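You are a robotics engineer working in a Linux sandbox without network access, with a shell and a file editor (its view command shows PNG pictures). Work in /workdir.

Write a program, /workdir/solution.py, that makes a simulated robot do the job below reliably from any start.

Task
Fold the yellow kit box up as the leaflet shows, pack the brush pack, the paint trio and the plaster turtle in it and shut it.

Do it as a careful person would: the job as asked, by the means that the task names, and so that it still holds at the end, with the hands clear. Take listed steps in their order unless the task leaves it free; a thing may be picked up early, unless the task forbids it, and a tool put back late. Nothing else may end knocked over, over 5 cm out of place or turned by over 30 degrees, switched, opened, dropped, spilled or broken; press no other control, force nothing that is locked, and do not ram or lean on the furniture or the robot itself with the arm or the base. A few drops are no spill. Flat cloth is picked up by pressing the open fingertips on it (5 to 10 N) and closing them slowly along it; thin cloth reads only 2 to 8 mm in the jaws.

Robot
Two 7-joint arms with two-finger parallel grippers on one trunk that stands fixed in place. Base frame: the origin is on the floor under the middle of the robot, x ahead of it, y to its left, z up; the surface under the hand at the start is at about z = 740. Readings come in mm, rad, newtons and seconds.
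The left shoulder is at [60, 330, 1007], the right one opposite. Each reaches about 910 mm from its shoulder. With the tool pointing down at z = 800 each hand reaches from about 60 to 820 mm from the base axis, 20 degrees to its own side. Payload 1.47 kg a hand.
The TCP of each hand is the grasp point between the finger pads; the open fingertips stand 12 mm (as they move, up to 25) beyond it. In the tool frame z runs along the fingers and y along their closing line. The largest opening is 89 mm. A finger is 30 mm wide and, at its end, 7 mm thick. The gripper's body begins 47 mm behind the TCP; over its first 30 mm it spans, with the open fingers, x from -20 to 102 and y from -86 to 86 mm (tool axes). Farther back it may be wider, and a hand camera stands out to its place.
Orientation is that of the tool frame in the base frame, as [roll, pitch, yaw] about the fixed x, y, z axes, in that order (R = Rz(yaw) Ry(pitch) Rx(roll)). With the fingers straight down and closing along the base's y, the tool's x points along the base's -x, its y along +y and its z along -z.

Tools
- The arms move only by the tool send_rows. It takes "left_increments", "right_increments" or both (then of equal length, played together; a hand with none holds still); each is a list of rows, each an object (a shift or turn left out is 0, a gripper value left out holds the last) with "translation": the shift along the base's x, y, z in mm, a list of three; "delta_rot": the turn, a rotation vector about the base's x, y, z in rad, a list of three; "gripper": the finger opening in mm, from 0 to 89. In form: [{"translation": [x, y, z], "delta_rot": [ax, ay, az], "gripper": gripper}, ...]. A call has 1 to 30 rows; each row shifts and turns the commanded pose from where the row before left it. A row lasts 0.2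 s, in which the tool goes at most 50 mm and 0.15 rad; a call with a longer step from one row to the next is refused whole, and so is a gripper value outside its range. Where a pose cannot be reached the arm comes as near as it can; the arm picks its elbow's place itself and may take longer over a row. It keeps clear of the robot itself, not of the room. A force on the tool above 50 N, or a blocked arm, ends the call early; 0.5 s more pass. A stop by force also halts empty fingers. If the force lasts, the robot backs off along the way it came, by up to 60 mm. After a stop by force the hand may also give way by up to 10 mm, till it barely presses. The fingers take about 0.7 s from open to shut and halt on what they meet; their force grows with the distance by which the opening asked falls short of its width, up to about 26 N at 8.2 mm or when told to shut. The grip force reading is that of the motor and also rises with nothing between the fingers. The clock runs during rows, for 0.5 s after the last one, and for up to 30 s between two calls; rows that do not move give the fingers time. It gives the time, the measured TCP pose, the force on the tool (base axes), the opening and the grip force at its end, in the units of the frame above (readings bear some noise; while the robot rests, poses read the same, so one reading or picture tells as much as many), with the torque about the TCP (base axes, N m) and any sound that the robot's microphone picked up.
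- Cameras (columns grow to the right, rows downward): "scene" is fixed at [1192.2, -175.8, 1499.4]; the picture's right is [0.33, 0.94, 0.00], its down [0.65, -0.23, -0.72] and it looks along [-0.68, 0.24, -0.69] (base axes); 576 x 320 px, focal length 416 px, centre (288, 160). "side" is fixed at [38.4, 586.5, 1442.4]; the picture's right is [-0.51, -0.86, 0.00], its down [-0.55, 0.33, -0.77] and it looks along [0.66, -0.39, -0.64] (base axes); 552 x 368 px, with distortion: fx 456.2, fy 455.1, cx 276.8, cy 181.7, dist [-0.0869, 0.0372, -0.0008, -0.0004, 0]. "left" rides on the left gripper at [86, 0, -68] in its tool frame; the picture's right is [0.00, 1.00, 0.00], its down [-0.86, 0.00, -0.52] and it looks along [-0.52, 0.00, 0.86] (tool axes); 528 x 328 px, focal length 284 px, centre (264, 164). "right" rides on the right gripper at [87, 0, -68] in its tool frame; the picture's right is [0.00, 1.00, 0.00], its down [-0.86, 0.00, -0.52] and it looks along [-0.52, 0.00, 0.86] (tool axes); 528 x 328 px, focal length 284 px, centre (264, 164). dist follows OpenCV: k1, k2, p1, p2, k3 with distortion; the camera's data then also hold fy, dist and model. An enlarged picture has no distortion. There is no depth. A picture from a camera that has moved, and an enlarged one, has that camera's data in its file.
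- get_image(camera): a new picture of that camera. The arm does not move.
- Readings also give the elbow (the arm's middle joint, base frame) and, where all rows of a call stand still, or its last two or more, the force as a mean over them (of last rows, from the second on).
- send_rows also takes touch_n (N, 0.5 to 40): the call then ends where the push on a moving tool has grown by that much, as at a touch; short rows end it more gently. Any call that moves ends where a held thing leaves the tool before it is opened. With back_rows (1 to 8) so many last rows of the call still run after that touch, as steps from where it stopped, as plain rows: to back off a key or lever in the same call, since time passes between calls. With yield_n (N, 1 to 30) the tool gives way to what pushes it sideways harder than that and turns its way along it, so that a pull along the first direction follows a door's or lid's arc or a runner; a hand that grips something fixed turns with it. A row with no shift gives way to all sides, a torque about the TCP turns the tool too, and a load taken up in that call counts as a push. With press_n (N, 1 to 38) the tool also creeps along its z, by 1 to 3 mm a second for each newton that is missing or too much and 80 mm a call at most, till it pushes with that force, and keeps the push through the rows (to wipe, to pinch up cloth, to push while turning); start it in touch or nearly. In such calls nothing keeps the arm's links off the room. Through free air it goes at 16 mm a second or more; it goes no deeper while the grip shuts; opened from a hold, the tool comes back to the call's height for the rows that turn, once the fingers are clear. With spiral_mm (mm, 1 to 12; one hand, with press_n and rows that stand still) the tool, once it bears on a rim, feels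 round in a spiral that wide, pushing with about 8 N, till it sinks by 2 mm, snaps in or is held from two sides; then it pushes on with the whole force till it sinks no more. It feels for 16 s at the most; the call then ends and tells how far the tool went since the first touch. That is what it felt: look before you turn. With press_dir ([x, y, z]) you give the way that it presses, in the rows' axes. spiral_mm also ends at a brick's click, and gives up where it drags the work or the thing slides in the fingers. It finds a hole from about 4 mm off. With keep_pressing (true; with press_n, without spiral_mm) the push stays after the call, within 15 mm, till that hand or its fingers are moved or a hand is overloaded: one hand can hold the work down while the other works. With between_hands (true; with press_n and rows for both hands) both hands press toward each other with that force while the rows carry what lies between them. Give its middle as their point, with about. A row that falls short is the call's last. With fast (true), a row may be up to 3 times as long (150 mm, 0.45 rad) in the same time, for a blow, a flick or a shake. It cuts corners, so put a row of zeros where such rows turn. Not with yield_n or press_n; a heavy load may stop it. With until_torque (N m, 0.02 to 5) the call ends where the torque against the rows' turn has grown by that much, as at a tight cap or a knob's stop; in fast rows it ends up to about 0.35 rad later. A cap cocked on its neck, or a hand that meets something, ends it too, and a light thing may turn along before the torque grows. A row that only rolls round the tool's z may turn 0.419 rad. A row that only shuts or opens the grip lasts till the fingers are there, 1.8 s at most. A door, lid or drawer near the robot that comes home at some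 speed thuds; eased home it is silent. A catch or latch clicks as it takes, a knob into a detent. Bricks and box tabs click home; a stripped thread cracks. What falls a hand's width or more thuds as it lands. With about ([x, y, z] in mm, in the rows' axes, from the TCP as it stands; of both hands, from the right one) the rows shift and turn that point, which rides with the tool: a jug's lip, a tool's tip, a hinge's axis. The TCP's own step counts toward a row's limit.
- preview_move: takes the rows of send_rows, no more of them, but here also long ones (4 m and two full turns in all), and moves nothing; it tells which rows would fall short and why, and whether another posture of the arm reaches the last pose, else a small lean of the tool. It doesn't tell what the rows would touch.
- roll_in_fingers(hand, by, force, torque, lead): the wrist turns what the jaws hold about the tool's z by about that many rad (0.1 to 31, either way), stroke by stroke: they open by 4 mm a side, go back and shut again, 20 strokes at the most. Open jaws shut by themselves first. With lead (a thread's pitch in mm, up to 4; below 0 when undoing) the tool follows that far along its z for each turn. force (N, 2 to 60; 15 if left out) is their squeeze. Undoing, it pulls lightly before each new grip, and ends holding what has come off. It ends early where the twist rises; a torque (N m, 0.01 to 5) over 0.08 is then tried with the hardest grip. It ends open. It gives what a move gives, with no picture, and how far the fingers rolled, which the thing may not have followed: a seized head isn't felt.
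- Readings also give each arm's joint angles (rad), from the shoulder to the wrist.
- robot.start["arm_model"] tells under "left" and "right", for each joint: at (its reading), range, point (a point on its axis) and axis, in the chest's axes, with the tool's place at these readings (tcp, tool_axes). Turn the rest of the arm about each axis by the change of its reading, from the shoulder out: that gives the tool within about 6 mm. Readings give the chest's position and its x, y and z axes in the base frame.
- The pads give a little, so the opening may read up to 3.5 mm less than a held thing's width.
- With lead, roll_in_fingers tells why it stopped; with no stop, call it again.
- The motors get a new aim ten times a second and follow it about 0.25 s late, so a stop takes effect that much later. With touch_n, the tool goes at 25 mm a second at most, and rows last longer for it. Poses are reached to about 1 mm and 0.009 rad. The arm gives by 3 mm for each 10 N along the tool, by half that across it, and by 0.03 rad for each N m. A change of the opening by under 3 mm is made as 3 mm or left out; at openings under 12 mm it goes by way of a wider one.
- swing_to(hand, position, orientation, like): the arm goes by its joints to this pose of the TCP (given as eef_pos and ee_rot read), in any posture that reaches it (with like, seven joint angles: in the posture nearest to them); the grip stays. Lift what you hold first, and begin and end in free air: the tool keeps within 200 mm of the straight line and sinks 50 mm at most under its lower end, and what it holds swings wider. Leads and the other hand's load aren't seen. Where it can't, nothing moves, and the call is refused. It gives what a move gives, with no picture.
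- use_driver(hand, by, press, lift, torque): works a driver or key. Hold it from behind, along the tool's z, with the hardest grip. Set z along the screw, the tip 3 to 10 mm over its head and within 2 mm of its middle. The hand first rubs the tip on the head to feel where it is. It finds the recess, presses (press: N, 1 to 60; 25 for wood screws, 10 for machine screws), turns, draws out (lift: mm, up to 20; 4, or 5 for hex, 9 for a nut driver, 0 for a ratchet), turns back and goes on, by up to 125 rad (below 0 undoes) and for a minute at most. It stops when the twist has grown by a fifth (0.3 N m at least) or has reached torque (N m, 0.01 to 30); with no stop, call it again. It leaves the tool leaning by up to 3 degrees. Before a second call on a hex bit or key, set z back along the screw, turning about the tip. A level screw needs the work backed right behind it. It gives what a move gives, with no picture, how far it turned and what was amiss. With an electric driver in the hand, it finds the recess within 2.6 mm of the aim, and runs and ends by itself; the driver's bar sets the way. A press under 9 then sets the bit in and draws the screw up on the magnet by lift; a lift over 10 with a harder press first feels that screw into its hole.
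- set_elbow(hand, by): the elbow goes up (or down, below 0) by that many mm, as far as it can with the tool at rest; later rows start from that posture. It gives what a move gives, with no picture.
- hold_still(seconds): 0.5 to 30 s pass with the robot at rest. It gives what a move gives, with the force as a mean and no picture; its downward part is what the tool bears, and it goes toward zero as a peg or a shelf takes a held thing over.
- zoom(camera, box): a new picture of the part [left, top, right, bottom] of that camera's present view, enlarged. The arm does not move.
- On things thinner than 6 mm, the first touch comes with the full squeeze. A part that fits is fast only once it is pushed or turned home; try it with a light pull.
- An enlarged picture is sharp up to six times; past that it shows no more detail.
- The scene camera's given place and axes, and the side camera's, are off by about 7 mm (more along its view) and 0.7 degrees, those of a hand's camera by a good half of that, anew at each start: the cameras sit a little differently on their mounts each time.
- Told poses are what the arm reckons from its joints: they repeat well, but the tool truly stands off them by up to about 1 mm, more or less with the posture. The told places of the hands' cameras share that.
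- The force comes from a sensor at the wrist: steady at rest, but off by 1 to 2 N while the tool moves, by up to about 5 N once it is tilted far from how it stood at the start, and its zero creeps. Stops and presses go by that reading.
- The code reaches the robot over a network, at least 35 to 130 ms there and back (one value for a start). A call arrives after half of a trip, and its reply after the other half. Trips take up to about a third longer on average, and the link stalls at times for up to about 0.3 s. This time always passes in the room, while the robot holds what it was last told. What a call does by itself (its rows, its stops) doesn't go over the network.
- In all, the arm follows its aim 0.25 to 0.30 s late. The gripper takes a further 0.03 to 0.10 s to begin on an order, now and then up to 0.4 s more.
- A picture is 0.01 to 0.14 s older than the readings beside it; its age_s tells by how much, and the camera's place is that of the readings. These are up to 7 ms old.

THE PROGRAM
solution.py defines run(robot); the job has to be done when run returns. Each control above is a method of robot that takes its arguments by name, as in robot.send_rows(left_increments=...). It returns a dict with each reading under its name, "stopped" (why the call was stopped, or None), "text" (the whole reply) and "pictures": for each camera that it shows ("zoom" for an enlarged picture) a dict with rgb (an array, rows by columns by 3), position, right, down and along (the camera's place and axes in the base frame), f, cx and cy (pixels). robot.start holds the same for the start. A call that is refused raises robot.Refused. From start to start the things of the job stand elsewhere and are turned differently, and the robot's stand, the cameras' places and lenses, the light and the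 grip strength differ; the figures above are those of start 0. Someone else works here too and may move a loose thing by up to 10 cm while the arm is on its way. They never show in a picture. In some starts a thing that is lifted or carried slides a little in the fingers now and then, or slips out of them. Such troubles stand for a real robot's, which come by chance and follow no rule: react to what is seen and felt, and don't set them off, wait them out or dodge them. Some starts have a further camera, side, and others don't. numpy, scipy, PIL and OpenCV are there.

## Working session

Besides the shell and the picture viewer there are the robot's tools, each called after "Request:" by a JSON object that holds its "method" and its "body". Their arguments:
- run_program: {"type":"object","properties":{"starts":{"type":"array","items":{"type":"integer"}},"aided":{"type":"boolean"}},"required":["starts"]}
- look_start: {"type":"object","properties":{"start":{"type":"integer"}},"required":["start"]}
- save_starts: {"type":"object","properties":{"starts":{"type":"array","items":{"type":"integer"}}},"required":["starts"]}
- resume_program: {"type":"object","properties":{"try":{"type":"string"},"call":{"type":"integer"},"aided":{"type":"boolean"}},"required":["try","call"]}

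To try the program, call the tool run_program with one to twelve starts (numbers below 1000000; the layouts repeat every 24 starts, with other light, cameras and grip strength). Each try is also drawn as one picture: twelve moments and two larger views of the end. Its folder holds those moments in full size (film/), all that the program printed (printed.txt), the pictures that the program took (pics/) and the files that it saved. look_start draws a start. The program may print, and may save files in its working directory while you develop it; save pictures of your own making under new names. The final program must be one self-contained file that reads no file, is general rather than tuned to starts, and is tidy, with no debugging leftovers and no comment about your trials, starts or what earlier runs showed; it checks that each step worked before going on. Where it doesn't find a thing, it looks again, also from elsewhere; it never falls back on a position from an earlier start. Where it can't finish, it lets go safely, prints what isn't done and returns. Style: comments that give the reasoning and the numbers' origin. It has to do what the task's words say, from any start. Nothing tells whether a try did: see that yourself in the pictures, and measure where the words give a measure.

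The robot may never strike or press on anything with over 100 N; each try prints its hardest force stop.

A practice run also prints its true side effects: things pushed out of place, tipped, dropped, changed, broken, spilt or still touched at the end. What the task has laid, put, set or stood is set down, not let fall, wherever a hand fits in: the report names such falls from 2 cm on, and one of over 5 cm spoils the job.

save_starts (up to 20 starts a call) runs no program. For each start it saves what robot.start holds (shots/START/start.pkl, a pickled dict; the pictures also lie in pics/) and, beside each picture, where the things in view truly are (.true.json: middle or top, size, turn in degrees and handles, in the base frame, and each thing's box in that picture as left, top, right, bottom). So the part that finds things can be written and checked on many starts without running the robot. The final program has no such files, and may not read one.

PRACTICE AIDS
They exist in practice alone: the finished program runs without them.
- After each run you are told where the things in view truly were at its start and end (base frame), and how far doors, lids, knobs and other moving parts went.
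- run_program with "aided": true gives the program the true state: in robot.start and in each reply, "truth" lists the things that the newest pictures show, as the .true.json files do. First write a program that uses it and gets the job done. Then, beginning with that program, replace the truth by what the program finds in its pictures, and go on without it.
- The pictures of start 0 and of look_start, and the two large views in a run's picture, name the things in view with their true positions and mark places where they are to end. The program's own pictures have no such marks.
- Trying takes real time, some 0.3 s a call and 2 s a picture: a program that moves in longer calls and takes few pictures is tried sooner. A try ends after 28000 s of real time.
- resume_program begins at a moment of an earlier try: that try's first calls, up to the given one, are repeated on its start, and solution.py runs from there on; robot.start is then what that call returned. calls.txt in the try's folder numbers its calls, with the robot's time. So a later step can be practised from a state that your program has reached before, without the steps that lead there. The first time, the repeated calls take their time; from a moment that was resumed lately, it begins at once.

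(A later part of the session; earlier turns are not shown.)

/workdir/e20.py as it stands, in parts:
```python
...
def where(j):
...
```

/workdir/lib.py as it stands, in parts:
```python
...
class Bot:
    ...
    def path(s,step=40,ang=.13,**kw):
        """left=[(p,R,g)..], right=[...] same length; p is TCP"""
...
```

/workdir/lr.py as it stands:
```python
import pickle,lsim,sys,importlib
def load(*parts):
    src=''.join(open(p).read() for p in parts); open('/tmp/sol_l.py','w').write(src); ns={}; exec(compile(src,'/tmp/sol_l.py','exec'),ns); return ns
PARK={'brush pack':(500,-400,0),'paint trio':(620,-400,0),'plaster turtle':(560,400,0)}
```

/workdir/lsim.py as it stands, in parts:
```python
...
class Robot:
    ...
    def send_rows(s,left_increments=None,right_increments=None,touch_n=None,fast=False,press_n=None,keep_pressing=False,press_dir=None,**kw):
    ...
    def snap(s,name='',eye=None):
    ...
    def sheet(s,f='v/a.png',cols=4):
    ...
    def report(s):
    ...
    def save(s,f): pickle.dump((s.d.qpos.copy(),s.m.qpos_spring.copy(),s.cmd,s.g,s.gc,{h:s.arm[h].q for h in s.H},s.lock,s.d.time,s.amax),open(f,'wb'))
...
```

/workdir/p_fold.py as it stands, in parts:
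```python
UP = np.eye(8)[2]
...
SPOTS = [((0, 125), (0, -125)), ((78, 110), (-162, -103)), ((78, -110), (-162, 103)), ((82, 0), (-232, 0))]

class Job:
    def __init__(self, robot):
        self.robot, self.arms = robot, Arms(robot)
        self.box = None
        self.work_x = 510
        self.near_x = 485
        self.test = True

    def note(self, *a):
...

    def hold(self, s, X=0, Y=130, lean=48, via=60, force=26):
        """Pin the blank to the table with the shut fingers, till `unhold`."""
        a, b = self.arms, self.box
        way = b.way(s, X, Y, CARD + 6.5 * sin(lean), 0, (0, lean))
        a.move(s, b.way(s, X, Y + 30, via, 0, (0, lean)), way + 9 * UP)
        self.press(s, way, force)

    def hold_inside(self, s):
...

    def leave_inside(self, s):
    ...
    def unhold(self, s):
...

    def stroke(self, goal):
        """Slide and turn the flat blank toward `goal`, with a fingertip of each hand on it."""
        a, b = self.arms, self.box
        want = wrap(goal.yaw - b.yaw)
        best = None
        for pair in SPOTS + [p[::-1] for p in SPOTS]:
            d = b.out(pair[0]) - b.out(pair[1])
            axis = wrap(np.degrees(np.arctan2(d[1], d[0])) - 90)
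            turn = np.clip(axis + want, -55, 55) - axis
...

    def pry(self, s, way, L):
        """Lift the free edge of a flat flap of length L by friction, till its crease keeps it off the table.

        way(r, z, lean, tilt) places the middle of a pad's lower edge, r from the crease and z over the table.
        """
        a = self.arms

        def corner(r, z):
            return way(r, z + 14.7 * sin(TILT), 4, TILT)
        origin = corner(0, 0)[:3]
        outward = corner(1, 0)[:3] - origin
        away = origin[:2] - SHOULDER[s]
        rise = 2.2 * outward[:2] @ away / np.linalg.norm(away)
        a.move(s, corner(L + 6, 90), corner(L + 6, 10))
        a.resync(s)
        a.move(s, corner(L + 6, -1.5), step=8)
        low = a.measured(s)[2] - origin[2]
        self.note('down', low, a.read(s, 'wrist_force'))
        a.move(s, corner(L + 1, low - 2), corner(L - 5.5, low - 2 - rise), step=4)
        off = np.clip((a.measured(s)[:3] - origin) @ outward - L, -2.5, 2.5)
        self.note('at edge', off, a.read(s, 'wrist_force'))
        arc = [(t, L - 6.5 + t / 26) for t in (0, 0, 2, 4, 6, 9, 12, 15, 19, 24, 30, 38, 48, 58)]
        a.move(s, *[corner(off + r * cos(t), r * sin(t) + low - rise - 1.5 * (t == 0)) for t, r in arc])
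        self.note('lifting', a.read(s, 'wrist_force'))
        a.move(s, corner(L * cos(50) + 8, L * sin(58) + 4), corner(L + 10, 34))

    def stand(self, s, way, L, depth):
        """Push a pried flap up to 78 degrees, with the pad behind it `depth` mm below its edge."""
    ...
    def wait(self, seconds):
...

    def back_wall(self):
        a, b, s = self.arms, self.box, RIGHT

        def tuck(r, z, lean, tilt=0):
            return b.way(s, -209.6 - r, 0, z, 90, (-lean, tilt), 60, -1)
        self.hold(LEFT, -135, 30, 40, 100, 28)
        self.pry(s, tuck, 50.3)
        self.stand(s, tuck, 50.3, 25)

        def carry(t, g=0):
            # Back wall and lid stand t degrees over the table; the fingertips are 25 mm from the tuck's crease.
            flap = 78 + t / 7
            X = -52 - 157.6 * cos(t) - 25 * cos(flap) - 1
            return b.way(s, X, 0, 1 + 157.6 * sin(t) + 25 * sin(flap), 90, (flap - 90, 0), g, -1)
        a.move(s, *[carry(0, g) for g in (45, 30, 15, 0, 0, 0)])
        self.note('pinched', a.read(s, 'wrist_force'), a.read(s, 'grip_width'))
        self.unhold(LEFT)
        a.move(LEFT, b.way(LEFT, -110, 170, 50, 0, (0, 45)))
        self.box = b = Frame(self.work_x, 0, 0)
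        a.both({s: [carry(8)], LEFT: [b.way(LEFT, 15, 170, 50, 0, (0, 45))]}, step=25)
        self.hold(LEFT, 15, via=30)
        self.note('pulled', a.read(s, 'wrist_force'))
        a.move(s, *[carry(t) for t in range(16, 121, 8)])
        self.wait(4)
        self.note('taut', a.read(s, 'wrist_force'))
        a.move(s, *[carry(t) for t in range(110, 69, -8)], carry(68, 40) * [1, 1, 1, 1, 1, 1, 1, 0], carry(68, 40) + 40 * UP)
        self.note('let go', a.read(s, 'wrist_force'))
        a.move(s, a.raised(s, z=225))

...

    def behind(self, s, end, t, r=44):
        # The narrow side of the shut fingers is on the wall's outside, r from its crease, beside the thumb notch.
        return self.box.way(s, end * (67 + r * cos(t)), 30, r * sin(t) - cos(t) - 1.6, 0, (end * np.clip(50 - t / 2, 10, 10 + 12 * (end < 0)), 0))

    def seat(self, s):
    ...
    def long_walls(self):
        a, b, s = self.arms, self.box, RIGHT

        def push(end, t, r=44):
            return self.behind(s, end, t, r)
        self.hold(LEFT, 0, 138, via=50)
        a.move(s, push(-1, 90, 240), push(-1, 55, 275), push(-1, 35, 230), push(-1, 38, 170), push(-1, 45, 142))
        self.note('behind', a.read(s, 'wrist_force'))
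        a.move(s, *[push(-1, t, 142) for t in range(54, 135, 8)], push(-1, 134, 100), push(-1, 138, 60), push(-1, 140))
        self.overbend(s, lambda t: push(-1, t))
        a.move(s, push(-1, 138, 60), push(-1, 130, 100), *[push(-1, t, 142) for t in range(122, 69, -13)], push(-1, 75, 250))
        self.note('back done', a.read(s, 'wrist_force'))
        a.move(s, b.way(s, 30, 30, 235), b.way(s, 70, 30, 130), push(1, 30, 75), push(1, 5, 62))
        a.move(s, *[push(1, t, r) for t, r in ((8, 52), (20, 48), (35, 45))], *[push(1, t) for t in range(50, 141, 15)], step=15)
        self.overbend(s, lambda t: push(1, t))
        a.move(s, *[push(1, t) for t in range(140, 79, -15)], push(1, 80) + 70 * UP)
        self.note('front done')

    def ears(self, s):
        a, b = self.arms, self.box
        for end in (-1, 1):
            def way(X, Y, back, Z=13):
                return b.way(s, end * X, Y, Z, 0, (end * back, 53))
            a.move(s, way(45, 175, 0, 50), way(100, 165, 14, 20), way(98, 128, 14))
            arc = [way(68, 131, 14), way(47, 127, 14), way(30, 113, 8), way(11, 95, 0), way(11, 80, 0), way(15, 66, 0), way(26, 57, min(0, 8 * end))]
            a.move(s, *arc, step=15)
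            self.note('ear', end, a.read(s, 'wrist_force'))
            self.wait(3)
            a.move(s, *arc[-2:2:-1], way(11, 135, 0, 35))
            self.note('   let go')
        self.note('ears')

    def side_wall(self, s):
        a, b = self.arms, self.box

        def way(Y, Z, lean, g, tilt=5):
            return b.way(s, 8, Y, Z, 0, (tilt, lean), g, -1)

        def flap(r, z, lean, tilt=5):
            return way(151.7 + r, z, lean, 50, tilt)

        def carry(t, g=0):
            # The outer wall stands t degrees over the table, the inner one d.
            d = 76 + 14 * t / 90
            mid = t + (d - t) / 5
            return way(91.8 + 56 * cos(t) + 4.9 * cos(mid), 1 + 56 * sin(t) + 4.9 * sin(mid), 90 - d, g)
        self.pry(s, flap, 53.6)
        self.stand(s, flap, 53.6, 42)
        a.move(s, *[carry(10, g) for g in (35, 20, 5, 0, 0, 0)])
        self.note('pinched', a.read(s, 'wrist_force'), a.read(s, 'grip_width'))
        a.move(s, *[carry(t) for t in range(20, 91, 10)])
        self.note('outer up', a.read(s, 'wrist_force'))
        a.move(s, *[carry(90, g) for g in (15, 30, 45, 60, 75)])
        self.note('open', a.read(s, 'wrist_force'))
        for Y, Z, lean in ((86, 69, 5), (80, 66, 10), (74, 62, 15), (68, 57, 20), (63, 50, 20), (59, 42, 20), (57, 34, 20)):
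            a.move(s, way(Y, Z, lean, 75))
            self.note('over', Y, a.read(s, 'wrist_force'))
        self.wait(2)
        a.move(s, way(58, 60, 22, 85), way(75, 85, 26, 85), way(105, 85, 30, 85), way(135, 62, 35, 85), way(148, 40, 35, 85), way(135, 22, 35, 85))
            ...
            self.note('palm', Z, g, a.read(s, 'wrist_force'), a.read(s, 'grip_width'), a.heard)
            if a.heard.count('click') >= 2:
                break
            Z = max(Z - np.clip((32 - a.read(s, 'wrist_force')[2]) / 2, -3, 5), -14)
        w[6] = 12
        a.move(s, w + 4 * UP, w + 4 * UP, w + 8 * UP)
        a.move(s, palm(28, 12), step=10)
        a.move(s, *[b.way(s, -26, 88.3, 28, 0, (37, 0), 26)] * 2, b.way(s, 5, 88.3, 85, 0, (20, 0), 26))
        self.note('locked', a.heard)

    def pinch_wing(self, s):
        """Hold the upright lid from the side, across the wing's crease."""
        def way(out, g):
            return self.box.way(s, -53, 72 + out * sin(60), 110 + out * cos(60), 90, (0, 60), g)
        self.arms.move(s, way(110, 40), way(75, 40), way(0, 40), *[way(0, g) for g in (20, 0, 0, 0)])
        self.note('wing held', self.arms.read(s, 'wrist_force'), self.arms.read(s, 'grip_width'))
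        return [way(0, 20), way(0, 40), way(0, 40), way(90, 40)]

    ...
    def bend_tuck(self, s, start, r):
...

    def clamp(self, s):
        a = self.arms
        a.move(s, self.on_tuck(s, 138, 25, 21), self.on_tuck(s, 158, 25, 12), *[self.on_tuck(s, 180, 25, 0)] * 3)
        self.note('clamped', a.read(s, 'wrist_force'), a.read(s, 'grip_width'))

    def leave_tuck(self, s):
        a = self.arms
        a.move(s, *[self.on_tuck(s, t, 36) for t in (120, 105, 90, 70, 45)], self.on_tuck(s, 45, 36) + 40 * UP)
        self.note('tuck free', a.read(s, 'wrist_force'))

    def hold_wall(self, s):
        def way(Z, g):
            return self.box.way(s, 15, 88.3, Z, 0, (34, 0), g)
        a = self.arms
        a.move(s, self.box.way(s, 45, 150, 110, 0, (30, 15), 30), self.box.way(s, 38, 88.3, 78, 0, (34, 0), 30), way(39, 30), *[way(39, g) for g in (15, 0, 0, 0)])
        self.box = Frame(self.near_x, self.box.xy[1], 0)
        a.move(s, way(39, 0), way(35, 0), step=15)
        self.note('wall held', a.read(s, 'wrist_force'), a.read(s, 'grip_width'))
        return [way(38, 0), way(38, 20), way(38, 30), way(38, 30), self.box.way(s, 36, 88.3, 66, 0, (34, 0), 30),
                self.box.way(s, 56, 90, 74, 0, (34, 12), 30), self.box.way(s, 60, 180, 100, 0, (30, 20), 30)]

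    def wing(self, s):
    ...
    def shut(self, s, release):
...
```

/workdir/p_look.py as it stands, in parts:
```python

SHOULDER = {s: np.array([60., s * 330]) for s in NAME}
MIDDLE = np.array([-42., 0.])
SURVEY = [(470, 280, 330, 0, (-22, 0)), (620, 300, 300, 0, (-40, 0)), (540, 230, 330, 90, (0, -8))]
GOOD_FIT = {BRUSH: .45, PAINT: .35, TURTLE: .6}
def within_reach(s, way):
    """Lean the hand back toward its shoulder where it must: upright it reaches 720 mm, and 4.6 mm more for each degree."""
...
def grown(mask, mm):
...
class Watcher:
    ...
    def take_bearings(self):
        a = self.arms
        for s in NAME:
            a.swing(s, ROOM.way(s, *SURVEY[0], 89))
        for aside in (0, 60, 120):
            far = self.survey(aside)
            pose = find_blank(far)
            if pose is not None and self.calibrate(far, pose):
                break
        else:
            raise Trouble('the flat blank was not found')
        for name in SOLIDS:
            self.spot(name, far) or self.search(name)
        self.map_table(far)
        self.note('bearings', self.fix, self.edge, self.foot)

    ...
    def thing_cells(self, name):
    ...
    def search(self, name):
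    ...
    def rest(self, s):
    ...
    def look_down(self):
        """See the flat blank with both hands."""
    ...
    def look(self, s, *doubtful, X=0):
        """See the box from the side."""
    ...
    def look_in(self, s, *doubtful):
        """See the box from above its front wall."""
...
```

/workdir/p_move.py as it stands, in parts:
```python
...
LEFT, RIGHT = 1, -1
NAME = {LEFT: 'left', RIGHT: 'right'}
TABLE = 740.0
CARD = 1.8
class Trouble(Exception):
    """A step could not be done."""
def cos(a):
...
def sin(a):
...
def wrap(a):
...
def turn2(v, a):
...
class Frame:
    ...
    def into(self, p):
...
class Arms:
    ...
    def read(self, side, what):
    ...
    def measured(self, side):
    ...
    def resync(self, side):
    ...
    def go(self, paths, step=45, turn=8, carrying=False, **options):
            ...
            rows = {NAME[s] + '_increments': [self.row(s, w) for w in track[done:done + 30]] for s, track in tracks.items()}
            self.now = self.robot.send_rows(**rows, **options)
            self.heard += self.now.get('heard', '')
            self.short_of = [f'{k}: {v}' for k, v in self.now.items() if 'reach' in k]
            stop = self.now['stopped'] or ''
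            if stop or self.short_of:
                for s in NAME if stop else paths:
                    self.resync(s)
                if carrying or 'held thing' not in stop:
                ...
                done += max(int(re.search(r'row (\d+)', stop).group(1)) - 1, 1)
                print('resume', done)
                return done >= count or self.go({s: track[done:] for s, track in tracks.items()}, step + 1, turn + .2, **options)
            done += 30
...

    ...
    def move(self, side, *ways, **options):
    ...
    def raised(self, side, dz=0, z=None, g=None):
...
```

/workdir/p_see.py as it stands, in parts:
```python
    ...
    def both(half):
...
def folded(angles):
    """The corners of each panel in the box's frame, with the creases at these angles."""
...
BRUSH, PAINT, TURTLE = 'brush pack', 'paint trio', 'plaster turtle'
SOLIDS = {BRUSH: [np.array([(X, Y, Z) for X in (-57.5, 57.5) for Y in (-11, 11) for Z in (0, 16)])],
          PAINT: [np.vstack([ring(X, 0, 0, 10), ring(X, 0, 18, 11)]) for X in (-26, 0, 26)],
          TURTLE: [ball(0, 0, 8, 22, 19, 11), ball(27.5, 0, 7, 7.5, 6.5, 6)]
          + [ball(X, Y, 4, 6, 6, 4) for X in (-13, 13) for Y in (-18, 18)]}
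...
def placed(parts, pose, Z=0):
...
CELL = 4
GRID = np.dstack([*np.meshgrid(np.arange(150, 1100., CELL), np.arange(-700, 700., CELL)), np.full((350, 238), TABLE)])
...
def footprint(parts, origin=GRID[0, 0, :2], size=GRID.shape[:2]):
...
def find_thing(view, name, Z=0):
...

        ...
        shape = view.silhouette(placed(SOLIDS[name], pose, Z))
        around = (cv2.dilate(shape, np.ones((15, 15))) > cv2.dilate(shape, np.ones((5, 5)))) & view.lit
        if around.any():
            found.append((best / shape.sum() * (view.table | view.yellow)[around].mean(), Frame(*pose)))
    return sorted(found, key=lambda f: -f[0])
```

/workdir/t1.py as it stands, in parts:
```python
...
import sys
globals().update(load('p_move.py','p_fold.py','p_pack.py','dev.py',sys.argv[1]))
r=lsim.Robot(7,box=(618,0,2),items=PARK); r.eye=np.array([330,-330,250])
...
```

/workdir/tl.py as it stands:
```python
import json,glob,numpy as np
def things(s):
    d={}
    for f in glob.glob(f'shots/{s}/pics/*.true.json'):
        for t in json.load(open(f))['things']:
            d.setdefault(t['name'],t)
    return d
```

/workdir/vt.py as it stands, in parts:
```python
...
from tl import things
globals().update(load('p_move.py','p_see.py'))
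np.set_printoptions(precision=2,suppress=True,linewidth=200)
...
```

```bash
cd /workdir && python3 - <<'E'
s=open('p_see.py').read()
old=s[s.index("        around = "):s.index("    return sorted(found")]
s=s.replace(old,'''        around = cv2.dilate(shape, np.ones((15, 15))) > cv2.dilate(shape, np.ones((5, 5)))
        if around.any():
            apart = np.where(view.lit, view.table | view.yellow, .6)[around].mean()
            found.append((best / shape.sum() * apart ** 2, Frame(*pose)))
''')
open('p_see.py','w').write(s)

s=open('p_fold.py').read()
a=s.index('class Job:'); b=s.index('    def hold(self')
s=s[:a]+'class Folder(Watcher):\n    """Sets the box up."""\n\n'+s[b:]
s=s.replace("SHOULDER = {s: np.array([60., s * 330]) for s in NAME}\n","").replace("MIDDLE = np.array([-42., 0.])\n","")
a=s.index('    def stroke('); b=s.index('    def pry(')
s=s[:a]+'''    def align(self):
        """Bring the blank square before the robot, its lid toward it and the tuck 20 mm in from the table's edge."""
        goal = Frame(max(self.edge + 280, 535), 0, 0)
        for _ in range(12):
            self.look_down()
            off = goal.into(self.box.xy)
            if -8 < off[0] < 10 and abs(off[1]) < 25 and abs(self.box.yaw) < 5:
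                return
            if abs(self.box.yaw) < 20:
                self.stroke(goal.out(MIDDLE), -self.box.yaw)
            else:
                near = np.linalg.norm(self.box.out(MIDDLE) - self.pivot()) < 40
                self.stroke(self.pivot(), -self.box.yaw * near)
        raise Trouble('the blank does not come square')

    def pivot(self):
        """Where the blank, 226 mm in radius, has room to turn."""
        return np.array([min(self.edge + 190, self.foot - 250), 0])

    def stroke(self, goal, want):
        """Slide the blank's middle to `goal` and turn it by as much of `want` as one stroke of two fingertips can."""
        a, b, choices = self.arms, self.box, []
        start = b.out(MIDDLE)
        for pair in SPOTS + [p[::-1] for p in SPOTS]:
            across = b.out(pair[0]) - b.out(pair[1])
            axis = wrap(np.degrees(np.arctan2(across[1], across[0])) - 90)
            turn = np.clip(axis + want, -55, 55) - axis
            lines = [np.array([start + t * (goal - start) + turn2(spot - MIDDLE, b.yaw + t * turn) for t in np.linspace(0, 1, 9)])
                     for spot in pair]
            overhang = max(self.edge + 15 - np.min(lines, axis=(0, 1))[0], 0)
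            if abs(axis) <= 55:
                choices.append((abs(want - turn) + .05 * max(abs(axis), abs(axis + turn)) + 10 * overhang, turn, lines))
        _, turn, lines = min(choices, key=lambda c: c[0])
        ways = {}
        for s, line in zip((LEFT, RIGHT), lines):
            back = np.clip((np.linalg.norm(line - SHOULDER[s], axis=1).max() - 600) / 7, 0, 25)
            touch = CARD + 13 * sin(back) + 6.5 * sin(15)
            ways[s] = [np.array([*p, TABLE + touch - 4.5, 0, -back, s * 15, 0, 0]) for p in line]
        a.both({s: [w[0] + 110 * UP, w[0] + 14 * UP] for s, w in ways.items()})
        a.both({s: w[:1] for s, w in ways.items()}, step=9)
        self.note('press', a.read(LEFT, 'wrist_force'), a.read(RIGHT, 'wrist_force'), turn)
        a.both({s: w[1:] for s, w in ways.items()}, step=11)
        a.both({s: [w[-1] + 12 * UP, w[-1] + 110 * UP] for s, w in ways.items()})
        self.box = Frame(*(goal - turn2(MIDDLE, b.yaw + turn)), b.yaw + turn)
        self.note('stroke', self.box.xy, self.box.yaw)

'''+s[b:]
a=s.index('    def back_wall('); b=s.index('    def behind(')
s=s[:a]+'''    def take_flap(self, s, crease, way, L, depth, pinch, X):
        """Raise a flap and pinch it as a handle; pinch(g) places the fingers on it."""
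        a = self.arms
        for _ in range(4):
            self.look(s, crease, X=X)
            if self.bent[crease] < 18:
                self.pry(s, way, L)
            else:
                a.move(s, way(L + 12, 90, 4), way(L + 12, 15, 4))
            self.stand(s, way, L, depth)
            a.move(s, *[pinch(g) for g in (38, 22, 6, 0, 0, 0)])
            self.note('pinched', a.read(s, 'wrist_force'), a.read(s, 'grip_width'))
            if a.read(s, 'grip_width') > CARD / 2:
                return
            a.move(s, pinch(30), pinch(50), pinch(50) + 70 * UP)
        raise Trouble('a flap does not come up from the table')

    def work_x(self):
        """Where the box is folded: in easy reach, and with room for the hand's camera before whatever stands behind."""
        return max(min(510, self.foot - 230), self.edge + 55)

    def back_wall(self):
        a, s = self.arms, RIGHT

        def tuck(r, z, lean, tilt=0):
            return self.box.way(s, -209.6 - r, 0, z, 90, (-lean, tilt), 60, -1)

        def carry(t, g=0):
            # Back wall and lid stand t degrees over the table; the fingertips are 25 mm from the tuck's crease.
            flap = 78 + t / 7
            X = -52 - 157.6 * cos(t) - 25 * cos(flap) - 1
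            return self.box.way(s, X, 0, 1 + 157.6 * sin(t) + 25 * sin(flap), 90, (flap - 90, 0), g, -1)
        a.move(s, self.box.way(s, -110, 200, 200, 45, g=89))
        self.hold(LEFT, -135, 30, 40, 100, 28)
        self.take_flap(s, 'tuck', tuck, 50.3, 25, lambda g: carry(0, g), -110)
        self.unhold(LEFT)
        a.move(LEFT, self.box.way(LEFT, -110, 170, 50, 0, (0, 45)))
        self.box = Frame(self.work_x(), 0, 0)
        a.both({s: [carry(8)], LEFT: [self.box.way(LEFT, 15, 170, 50, 0, (0, 45))]}, step=25)
        self.hold(LEFT, 15, via=30)
        self.note('pulled', a.read(s, 'wrist_force'))
        a.move(s, *[carry(t) for t in range(16, 121, 8)])
        self.wait(4)
        self.note('taut', a.read(s, 'wrist_force'))
        a.move(s, *[carry(t) for t in range(110, 69, -8)], carry(68, 40) * [1, 1, 1, 1, 1, 1, 1, 0], carry(68, 40) + 40 * UP)
        self.note('let go', a.read(s, 'wrist_force'))
        a.move(s, a.raised(s, z=225))
        self.bent.update(back=48, lid=0, tuck=40)
        self.look(s, 'back', X=-40)
        self.expect('back', 30)

    def expect(self, crease, least):
        if self.bent[crease] < least:
            raise Trouble(f'the crease {crease} stands at {self.bent[crease]:.0f} degrees only')

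    def pry_front(self):
        a, s = self.arms, RIGHT
        self.unhold(LEFT)
        self.hold(LEFT, 5, 35, 48, 70, 28)
        self.look(s, 'front', X=20)
        for _ in range(4):
            if self.bent['front'] > 14:
                break
            a.move(s, self.box.way(s, 100, 20, 150, 90, g=50))
            self.pry(s, lambda r, z, lean, tilt: self.box.way(s, 52 + r, 9, z, 90, (lean, tilt), 50, 1), 55)
            a.move(s, self.box.way(s, 90, 40, 150, 90, g=50))
            self.look(s, 'front', X=20)
        self.expect('front', 14)
        self.unhold(LEFT)
        a.move(LEFT, self.box.way(LEFT, 5, 100, 70, 0, (0, 48)))

'''+s[b:]
s=s.replace('''        a, b, s = self.arms, self.box, RIGHT

        def push(end, t, r=44):
            return self.behind(s, end, t, r)
        self.hold(LEFT, 0, 138, via=50)
''','''        a, s = self.arms, RIGHT

        def push(end, t, r=44):
            return self.behind(s, end, t, r)
        self.hold(LEFT, 0, 138, via=50)
        self.look(s)
        b = self.box
''')
s=s.replace("""        self.note('front done')
""","""        self.note('front done')
        self.bent.update(front=88, back=88)
        self.look(s, 'front', 'back')
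        self.expect('front', 70)
        self.expect('back', 70)
        self.unhold(LEFT)
        a.move(LEFT, b.way(LEFT, 0, 170, 110, 30, (0, 30)))
""")
s=s.replace('''        a, b = self.arms, self.box
        for end in (-1, 1):
            def way(X, Y, back, Z=13):
''','''        self.hold_inside(-s)
        self.look(s)
        a, b = self.arms, self.box
        a.move(s, b.way(s, 0, 200, 130, 40, (0, 30)))
        for end in (-1, 1):
            def way(X, Y, back, Z=13):
''')
s=s.replace("""        self.note('ears')
""","""        self.note('ears')
        a.move(s, b.way(s, 10, 180, 110, 30, (0, 30)))
        ears = ('front ear', s), ('back ear', s)
        self.bent.update(dict.fromkeys(ears, 90))
        self.look(s, *ears)
        for ear in ears:
            self.expect(ear, 60)
""")
s=s.replace('''        a, b = self.arms, self.box

        def way(Y, Z, lean, g, tilt=5):
            return b.way(s, 8,''','''        a = self.arms

        def way(Y, Z, lean, g, tilt=5):
            return self.box.way(s, 8,''')
s=s.replace('''        self.pry(s, flap, 53.6)
        self.stand(s, flap, 53.6, 42)
        a.move(s, *[carry(10, g) for g in (35, 20, 5, 0, 0, 0)])
        self.note('pinched', a.read(s, 'wrist_force'), a.read(s, 'grip_width'))
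''','''        self.take_flap(s, ('inner', s), flap, 53.6, 42, lambda g: carry(10, g), 0)
        b = self.box
''')
s=s.replace("""        self.note('locked', a.heard)
""","""        self.note('locked', a.heard)
        if 'click' not in a.heard:
            raise Trouble('a side wall does not lock')
        for crease in ('outer', 'top', 'inner', 'front ear', 'back ear'):
            self.bent.pop((crease, s), None)
            self.locked[crease, s] = 90
        a.move(s, b.way(s, 20, 130, 140, 40, (10, 10), 50))
        self.look(s)
""")
a=s.index('    def clamp('); b=s.index('    def leave_tuck(')
s=s[:a]+s[b:]
s=s.replace("self.box = Frame(self.near_x, self.box.xy[1], 0)","self.box = Frame(max(min(485, self.work_x()), self.edge + 45), self.box.xy[1], 0)")
s=s.replace("a.move(s, corner(L + 6, 90), corner(L + 6, 10))","a.move(s, corner(L + 6, 90), corner(L + 6, 10))")
open('p_fold.py','w').write(s)
E
cat > p_pack.py <<'E'


WIDTH = {BRUSH: 22, PAINT: 22, TURTLE: 48}
LOW = {BRUSH: 6, PAINT: 6, TURTLE: 2}
# X, Y, az and lean of the hand that sets it down in the box.
BERTH = {BRUSH: (25, -15, 90, (-6, 0)), PAINT: (-9, 54, 6, (10, -5)), TURTLE: (-14, 15, 0, (12, 0))}
NOD = {BRUSH: 0, PAINT: 8, TURTLE: 5}


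class Lost(Exception):
    """A thing was missed or has slipped out of the fingers."""


class Packer(Folder):
    """Moves the three things."""

    def hand_for(self, name):
        return self.paint_side * (-1 if name == TURTLE else 1)

    def grasp(self, name):
        """The way point for a grasp, and whether the thing then sits in the hand as the box needs it."""
        s, place = self.hand_for(name), self.things[name]
        out = place.xy - SHOULDER[s]
        bearing = np.degrees(np.arctan2(out[1], out[0]))
        az, other = sorted((wrap(place.yaw + half - bearing) for half in (0, 180)), key=lambda az: abs(az - s * 35))
        fits = True
        if name == TURTLE and abs(wrap(az + bearing - place.yaw)) < 90:
            fits = abs(other) < 140
            az = other if fits else az
        way = np.array([*place.xy, TABLE, az + bearing, *turn2([NOD[name], 0], az + bearing), 0, 0])
        leaned = within_reach(s, way.copy())
        fits &= np.abs(leaned - way).max() < 3
        return leaned, fits

    def hover(self, name):
        """Bring the hand over the thing, and follow it if it has moved."""
        s = self.hand_for(name)
        for _ in range(6):
            before = self.things[name]
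            for Z in (80, 200):
                way = self.grasp(name)[0]
                way[2], way[6] = TABLE + Z, 89
                self.arms.move(s, within_reach(s, way))
                if self.spot(name, [self.view(s)]):
                    break
            else:
                self.search(name)
            if Z == 80 and np.linalg.norm(self.things[name].xy - before.xy) < 15 and abs(sin(self.things[name].yaw - before.yaw)) < .3:
                return
        raise Trouble(f'the {name} does not stay in view')

    def pick(self, name):
        a, s, width = self.arms, self.hand_for(name), WIDTH[name]
        low = self.grasp(name)[0]
        along, across = turn2(low[4:6], -low[3])
        low[2] += LOW[name] + 8 * abs(sin(along)) + (width / 2 + 4) * abs(sin(across))
        low[6] = width + 20
        a.move(s, low + 35 * UP)
        aimed = self.things[name]
        if self.spot(name, [self.view(s)]) and np.linalg.norm(self.things[name].xy - aimed.xy) > 7:
            raise Lost
        if not a.go({s: [low]}, step=12, touch_n=10):
            raise Lost
        a.move(s, *[np.r_[low[:6], g, 0] for g in (width + 8, width - 10, width - 10, width - 10)])
        self.note('gripped', a.read(s, 'grip_width'), a.read(s, 'grip_force'), a.read(s, 'wrist_force'))
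        self.holding, self.grip_z = name, low[2] - TABLE
        self.carry(name, a.raised(s, 28), step=15)

    def carry(self, name, *ways, step=30):
        a, s = self.arms, self.hand_for(name)
        whole = a.go({s: ways}, step=step, carrying=True)
        self.note('carried', a.read(s, 'grip_width'), a.read(s, 'wrist_force'), a.now['stopped'])
        if a.read(s, 'grip_width') < WIDTH[name] - 6 or 'held thing' in (a.now['stopped'] or ''):
            self.holding = None
            self.things[name] = Frame(*a.at[s][:2], a.at[s][3] + 180)
            raise Lost
        if not whole:
            raise Trouble(f'the way with the {name} was blocked ({a.now["stopped"] or a.short_of})')

    def set_down(self, name):
        """Lower the thing till it stands, and open the fingers only a little."""
        a, s = self.arms, self.hand_for(name)
        a.go({s: [a.raised(s, z=self.grip_z)]}, step=5, touch_n=3, carrying=True)
        self.note('down', a.measured(s)[2] - TABLE, (a.now['stopped'] or '')[:30], a.read(s, 'wrist_force'), a.read(s, 'grip_width'))
        a.move(s, *[a.raised(s, g=WIDTH[name] + 5)] * 3, a.raised(s, 26, g=WIDTH[name] + 5), step=12)
        self.holding = None

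    def room_for(self, name):
        """The cells where the thing is out of the way: of the hands beside the box, of the blank and of the others."""
        lane = np.abs(GRID[..., 1]) < 285
        if not self.bent:
            blank = placed(folded({}), (*self.box.xy, self.box.yaw))
            slide = [*(self.pivot() - self.box.out(MIDDLE)), 0]
            lane |= grown(footprint([np.r_[part, part + slide] for part in blank]), 25)
        return ~lane

    def parking_place(self, name, yaw):
        s = self.hand_for(name)
        others = np.any([self.thing_cells(other) for other in self.things if other != name], axis=0)
        good = self.room_for(name) & ~grown(~self.free, 20) & ~grown(others, 45)
        middle = int(80 / CELL)
        shape = footprint(placed(SOLIDS[name], (0, 0, yaw)), -80, (2 * middle + 1, 2 * middle + 1))
        good = cv2.erode(np.uint8(good), cv2.dilate(shape, np.ones((5, 5))), borderValue=0) > 0
        good &= np.linalg.norm(GRID[..., :2] - SHOULDER[s], axis=2) < 650
        if not good.any():
            raise Trouble(f'there is no room to put the {name} aside')
        return min(GRID[good][:, :2], key=lambda p: np.hypot(p[0] - 560, p[1] - s * 330))

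    def park(self, name):
        """Carry the thing to a free place, turned so that it is easy to take from there."""
        a, s = self.arms, self.hand_for(name)
        way, place = a.at[s].copy(), self.things[name]
        ahead = abs(wrap(way[3] - place.yaw)) > 90
        az = 0 if ahead or name != TURTLE else np.copysign(100, way[3])
        if np.abs(turn2(way[4:6], -way[3]) - [NOD[name], 0]).max() > 3:
            az = way[3]
        yaw = place.yaw + az - way[3]
        goal = self.parking_place(name, yaw)
        self.carry(name, np.r_[goal, way[2], az, turn2(way[4:6], az - way[3]), way[6:]])
        self.things[name] = Frame(*goal, yaw)
        self.set_down(name)
        a.move(s, a.raised(s, z=80))

    def let_loose(self, name):
        a, s = self.arms, self.hand_for(name)
        a.move(s, a.raised(s, g=min(a.at[s][6] + 12, 89)), within_reach(s, a.raised(s, z=90, g=min(a.at[s][6] + 12, 89))))

    def clear_table(self):
        self.paint_side = LEFT if self.things[PAINT].xy[1] > 0 else RIGHT
        self.holding = None

        def in_the_way(name):
            return (self.thing_cells(name) & ~self.room_for(name)).any()
        for name in sorted(SOLIDS, key=lambda name: -abs(self.things[name].xy[1])):
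            for _ in range(6):
                if not in_the_way(name):
                    break
                try:
                    self.hover(name)
                    self.pick(name)
                    self.park(name)
                except Lost:
                    self.let_loose(name)
                self.hover(name)
            else:
                raise Trouble(f'the {name} could not be put aside')
        self.arms.both({s: [self.rest(s)] for s in NAME})

    def pack(self, name):
        a, s = self.arms, self.hand_for(name)
        X, Y, az, lean = BERTH[name]

        def way(X, Y, Z, g=WIDTH[name] - 10):
            return self.box.way(s, X, Y, Z, az, lean, g)
        a.move(-s, self.rest(-s))
        self.look_in(s)
        for _ in range(6):
            a.move(s, self.box.way(s, 30, 260, 200, g=89))
            try:
                self.hover(name)
                fits = self.grasp(name)[1]
                self.pick(name)
                if not fits:
                    self.park(name)
                    continue
                self.carry(name, way(25, 200, 45), way(25, 170, 82), way(max(X, 5), 100, 82), way(X, Y, 82), way(X, Y, 30))
                self.set_down(name)
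                a.move(s, *[way(*p, WIDTH[name] + 5) for p in ((X, Y, 75), (30, 100, 90), (30, 140, 200))])
            except Lost:
                self.let_loose(name)
                a.move(s, self.box.way(s, 30, 140, 200, az, lean, 89))
            view = self.look_in(s)
            self.spot(name, [view])
            self.note('packed', name, self.box.into(self.things[name].xy), wrap(self.things[name].yaw - self.box.yaw))
            if (np.abs(self.box.into(self.things[name].xy)) < [52, 88]).all():
                return
        raise Trouble(f'the {name} could not be packed')
E
cat > p_run.py <<'E'


class Job(Packer):
    def raise_walls(self):
        self.back_wall()
        self.pry_front()
        self.long_walls()

    def fold_ears(self):
        self.ears(RIGHT)
        self.leave_inside(LEFT)
        self.arms.move(RIGHT, self.box.way(RIGHT, 20, 140, 140, 90, (4, 14)))
        self.ears(LEFT)
        self.seat(LEFT)

    def first_side(self):
        self.side_wall(LEFT)
        self.leave_inside(RIGHT)

    def second_side(self):
        self.look(LEFT)
        self.hold_inside(LEFT)
        self.side_wall(RIGHT)
        self.leave_inside(LEFT)

    def tuck(self):
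        a = self.arms
        a.move(RIGHT, self.rest(RIGHT))
        self.look(LEFT)
        back = self.pinch_wing(LEFT)
        self.bend_tuck(RIGHT, -15, 36)
        self.wait(3)
        self.leave_tuck(RIGHT)
        a.move(LEFT, *back, self.box.way(LEFT, -20, 220, 160, 30, (0, 50)))
        self.bent['tuck'] = 76
        self.look(RIGHT, 'tuck')
        self.expect('tuck', 55)

    def wings(self):
        a = self.arms
        for s in NAME:
            a.move(-s, self.box.way(-s, 40, 170, 200, 40, (10, 15), 30))
            self.release = self.hold_wall(-s)
            self.look(s)
            self.wing(s)
            self.bent['wing', s] = 90
            self.look(s, ('wing', s))
            self.expect(('wing', s), 70)
            if s == LEFT:
                a.move(-s, *self.release)

    def close(self):
        self.shut(RIGHT, self.release)
        self.bent['lid'] = 90
        self.look(RIGHT, 'lid')
        self.expect('lid', 80)
        self.arms.both({s: [self.rest(s)] for s in NAME})

    def steps(self):
        return [('finding the blank and the things', self.take_bearings),
                ('making room', self.clear_table),
                ('squaring the blank', self.align),
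                ('raising the front and back walls', self.raise_walls),
                ('folding the ears in', self.fold_ears),
                ('locking the first side wall', self.first_side),
                ('locking the second side wall', self.second_side),
                *[(f'packing the {name}', lambda name=name: self.pack(name)) for name in (BRUSH, PAINT, TURTLE)],
                ('bending the tuck', self.tuck),
                ('bending the wings', self.wings),
                ('shutting the lid', self.close)]
E
cat > dev.py <<'E'


import pickle as _pk, base64 as _b64, zlib as _zl, traceback as _tb
np.set_printoptions(precision=1, suppress=True, linewidth=250)
SH={'front wall':'front','back wall':'back','lid':'lid','tuck flap':'tuck'}
for _n,_s in (('right',1),('left',-1)):
    for _k,_v in {'front ear':'front ear','back ear':'back ear','outer wall':'outer','wall top':'top','inner wall':'inner','lid wing':'wing'}.items(): SH[f'{_n} {_k}']=(_v,_s)
def sh(k): return k if isinstance(k,str) else 'LR'[k[1]<0]+''.join(w[0] for w in k[0].split())
FIRST,LAST,STATE,CALL0=0,99,None,0
class Count:
    def __init__(s,r): s.r,s.n,s.truth=r,CALL0,None; s.start=r.start; s.Refused=r.Refused
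    def __getattr__(s,k):
        f=getattr(s.r,k)
        def g(**kw):
            s.n+=1; x=f(**kw); s.truth=x.get('truth') or s.truth
            if x.get('stopped') and 'asked' not in x['stopped']: print('   STOP',s.n,x['stopped'][:110],file=LOG)
            if x.get('heard'): print('   HEARD',s.n,x['heard'],file=LOG)
            return x
        return g
class Dev(Job):
    def truth(s):
        t=s.robot.truth or []
        if isinstance(t,dict): t=t['things']
        return {x['name'].replace('yellow kit box ',''):x for x in t}
    def ang(s):
        t=s.truth(); b=t.get('yellow kit box')
        return ' '.join(f"{sh(SH[k])}={t[k]['now']:.0f}" for k in SH if k in t and abs(t[k]['now'])>=1.5 and SH[k] not in s.locked)+(f" box={b['centre'][0]:.0f},{b['centre'][1]:.0f},{b['centre'][2]-741:.0f},{wrap(b['yaw']-90):.0f},{b['tilt']}" if b else '')
    def note(s,*a):
        t=s.truth()
        if a[0]=='seen':
            _,views,first,doubt,coarse,err,n,stray=a; b=t.get('yellow kit box'); x=np.r_[s.box.xy,s.box.yaw]
            SEEN.append(dict(n=s.robot.n,sides=[v.side for v in views],fix=s.fix,first=first,creases=list(s.bent),doubt=doubt,locked=dict(s.locked),truth=t,box=x,bent=dict(s.bent)))
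            e=''
            if b: d=x-[*b['centre'][:2],b['yaw']-90]; d[2]=wrap(d[2]); e=f'ERR{d}'
            a=('seen',x,e,f'moved{x-first[:3]}',' '.join(f'{sh(k)}={v:.0f}' for k,v in s.bent.items()),f'n={n} stray={stray:.3f}')
        if a[0] in('spot','packed') and a[1] in t: a=(*a,'true',t[a[1]]['centre'],t[a[1]]['yaw'],t[a[1]]['tilt'])
        print(f"{s.robot.n} t{s.arms.now['t']:.0f}",*a,'|',s.ang(),file=LOG,flush=True)
        if hasattr(type(s.robot.r),'snap') and a[0] in getattr(s.robot.r,'snaps',()): s.robot.r.snap(str(a[0]))
    def state(s):
        d={k:v for k,v in s.__dict__.items() if k not in('robot','arms','box','things')}
        d['box']=(*s.box.xy,s.box.yaw); d['things']={k:(*f.xy,f.yaw) for k,f in s.things.items()}; d['at']=s.arms.at; d['aim']={k:(p,R.as_quat()) for k,(p,R) in s.arms.aim.items()}
        d['now']={k:v for k,v in s.arms.now.items() if k not in('pictures','truth','text','arm_model')}
        return _b64.b64encode(_zl.compress(_pk.dumps(d))).decode()
    def restore(s,z):
        d=_pk.loads(_zl.decompress(_b64.b64decode(z))); s.arms.at=d.pop('at'); s.arms.aim={k:(p,Rot.from_quat(q)) for k,(p,q) in d.pop('aim').items()}; s.arms.now=d.pop('now')
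        s.__dict__.update(d); s.box=Frame(*d['box']); s.things={k:Frame(*v) for k,v in d['things'].items()}
def run(robot):
    global LOG,SEEN
    LOG,SEEN=open('notes.txt','w'),[]; loc=hasattr(type(robot),'snap')
    if STATE and 'left_eef_pos' not in robot.start: robot.start.update(_pk.loads(_zl.decompress(_b64.b64decode(STATE)))['now'])
    j=Dev(Count(robot)); states={}
    if STATE: j.restore(STATE)
    try:
        for k,(what,step) in enumerate(j.steps()):
            if FIRST<=k<=LAST:
                if k:
                    states[k]=(j.robot.n,j.state())
                    if loc: robot.save(f'/tmp/ls_{k}.pkl')
                print(f'== {k} {what} (call {j.robot.n})',file=LOG); step()
        states[min(LAST+1,13)]=(j.robot.n,j.state()); print('DONE t',j.arms.now['t'])
        if loc: robot.save(f'/tmp/ls_{min(LAST+1,13)}.pkl')
    except Exception as e:
        m=('ERR',k,what,[f'{f.name}:{f.lineno}' for f in _tb.extract_tb(e.__traceback__)][1:],repr(e)[:300]); print(*m); print(*m,file=LOG)
    LOG.close(); _pk.dump(states,open('states.pkl','wb')); _pk.dump(SEEN,open('seen.pkl','wb'))
E
python3 - <<'E'
s=open('/workdir/p_move.py').read()
s=s.replace("                print('resume', done)\n","")
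s=s.replace("""            self.now = self.robot.send_rows(**rows, **options)
""","""            try:
                self.now = self.robot.send_rows(**rows, **options)
            except self.robot.Refused as refusal:
                for s in paths:
                    self.resync(s)
                raise Trouble(f'a move was refused ({refusal})') from refusal
""")
open('/workdir/p_move.py','w').write(s)
E
grep -n "'left'\|\"left" runs/055_start40/log.json | head -c 300; python3 - <<'E'
from tl import things
import numpy as np
t=things(0); b=t['yellow kit box']; a=np.radians(b['yaw']-90)
for n in('left','right'):
    d=np.array(t[f'yellow kit box {n} outer wall']['centre'][:2])-b['centre'][:2]; print(n,d@[-np.sin(a),np.cos(a)])
E
cat > t5.py <<'E'
from lr import *
import sys,os,time
PARTS='p_move.py p_see.py p_look.py p_fold.py p_pack.py p_run.py dev.py'.split()
ns=load(*PARTS); st,first,last=map(int,sys.argv[1:4])
r=lsim.Robot(st,seed=st); r.eye=lsim.A([330,-330,250]); r.snaps=sys.argv[4].split(',') if len(sys.argv)>4 else ()
d=f'/tmp/l{st}'; os.makedirs(d,exist_ok=True); os.chdir(d)
old=pickle.load(open('all.pkl','rb')) if os.path.exists('all.pkl') else {}
ns.update(FIRST=first,LAST=last)
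if first: r.load(f'{d}/ls_{first}.pkl'); ns['STATE']=old[first][1]
sv=r.save; r.save=lambda f: sv(f.replace('/tmp',d))
t0=time.time(); ns['run'](r); r.report(); old.update(pickle.load(open('states.pkl','rb'))); pickle.dump(old,open('all.pkl','wb')); print('real',round(time.time()-t0))
if r.film: r.sheet('/workdir/v/a.png')
E
```

```text
1:[["survey", "left", {"yellow kit box": {"name": "yellow kit box", "centre": [406.0, -30.0, 741.0], "size": [181.0, 104.0, 2.0], "yaw": -116.0, "tilt": 0, "foot_top_z": [740.0, 742.0]}, "brush pack": {"name": "brush pack", "centre": [619.0, -242.0, 748.0], "size": [115.0, 22.0, 16.0], "yaw": 68.0, left -119.50588224314195
right 118.50968754505021
```

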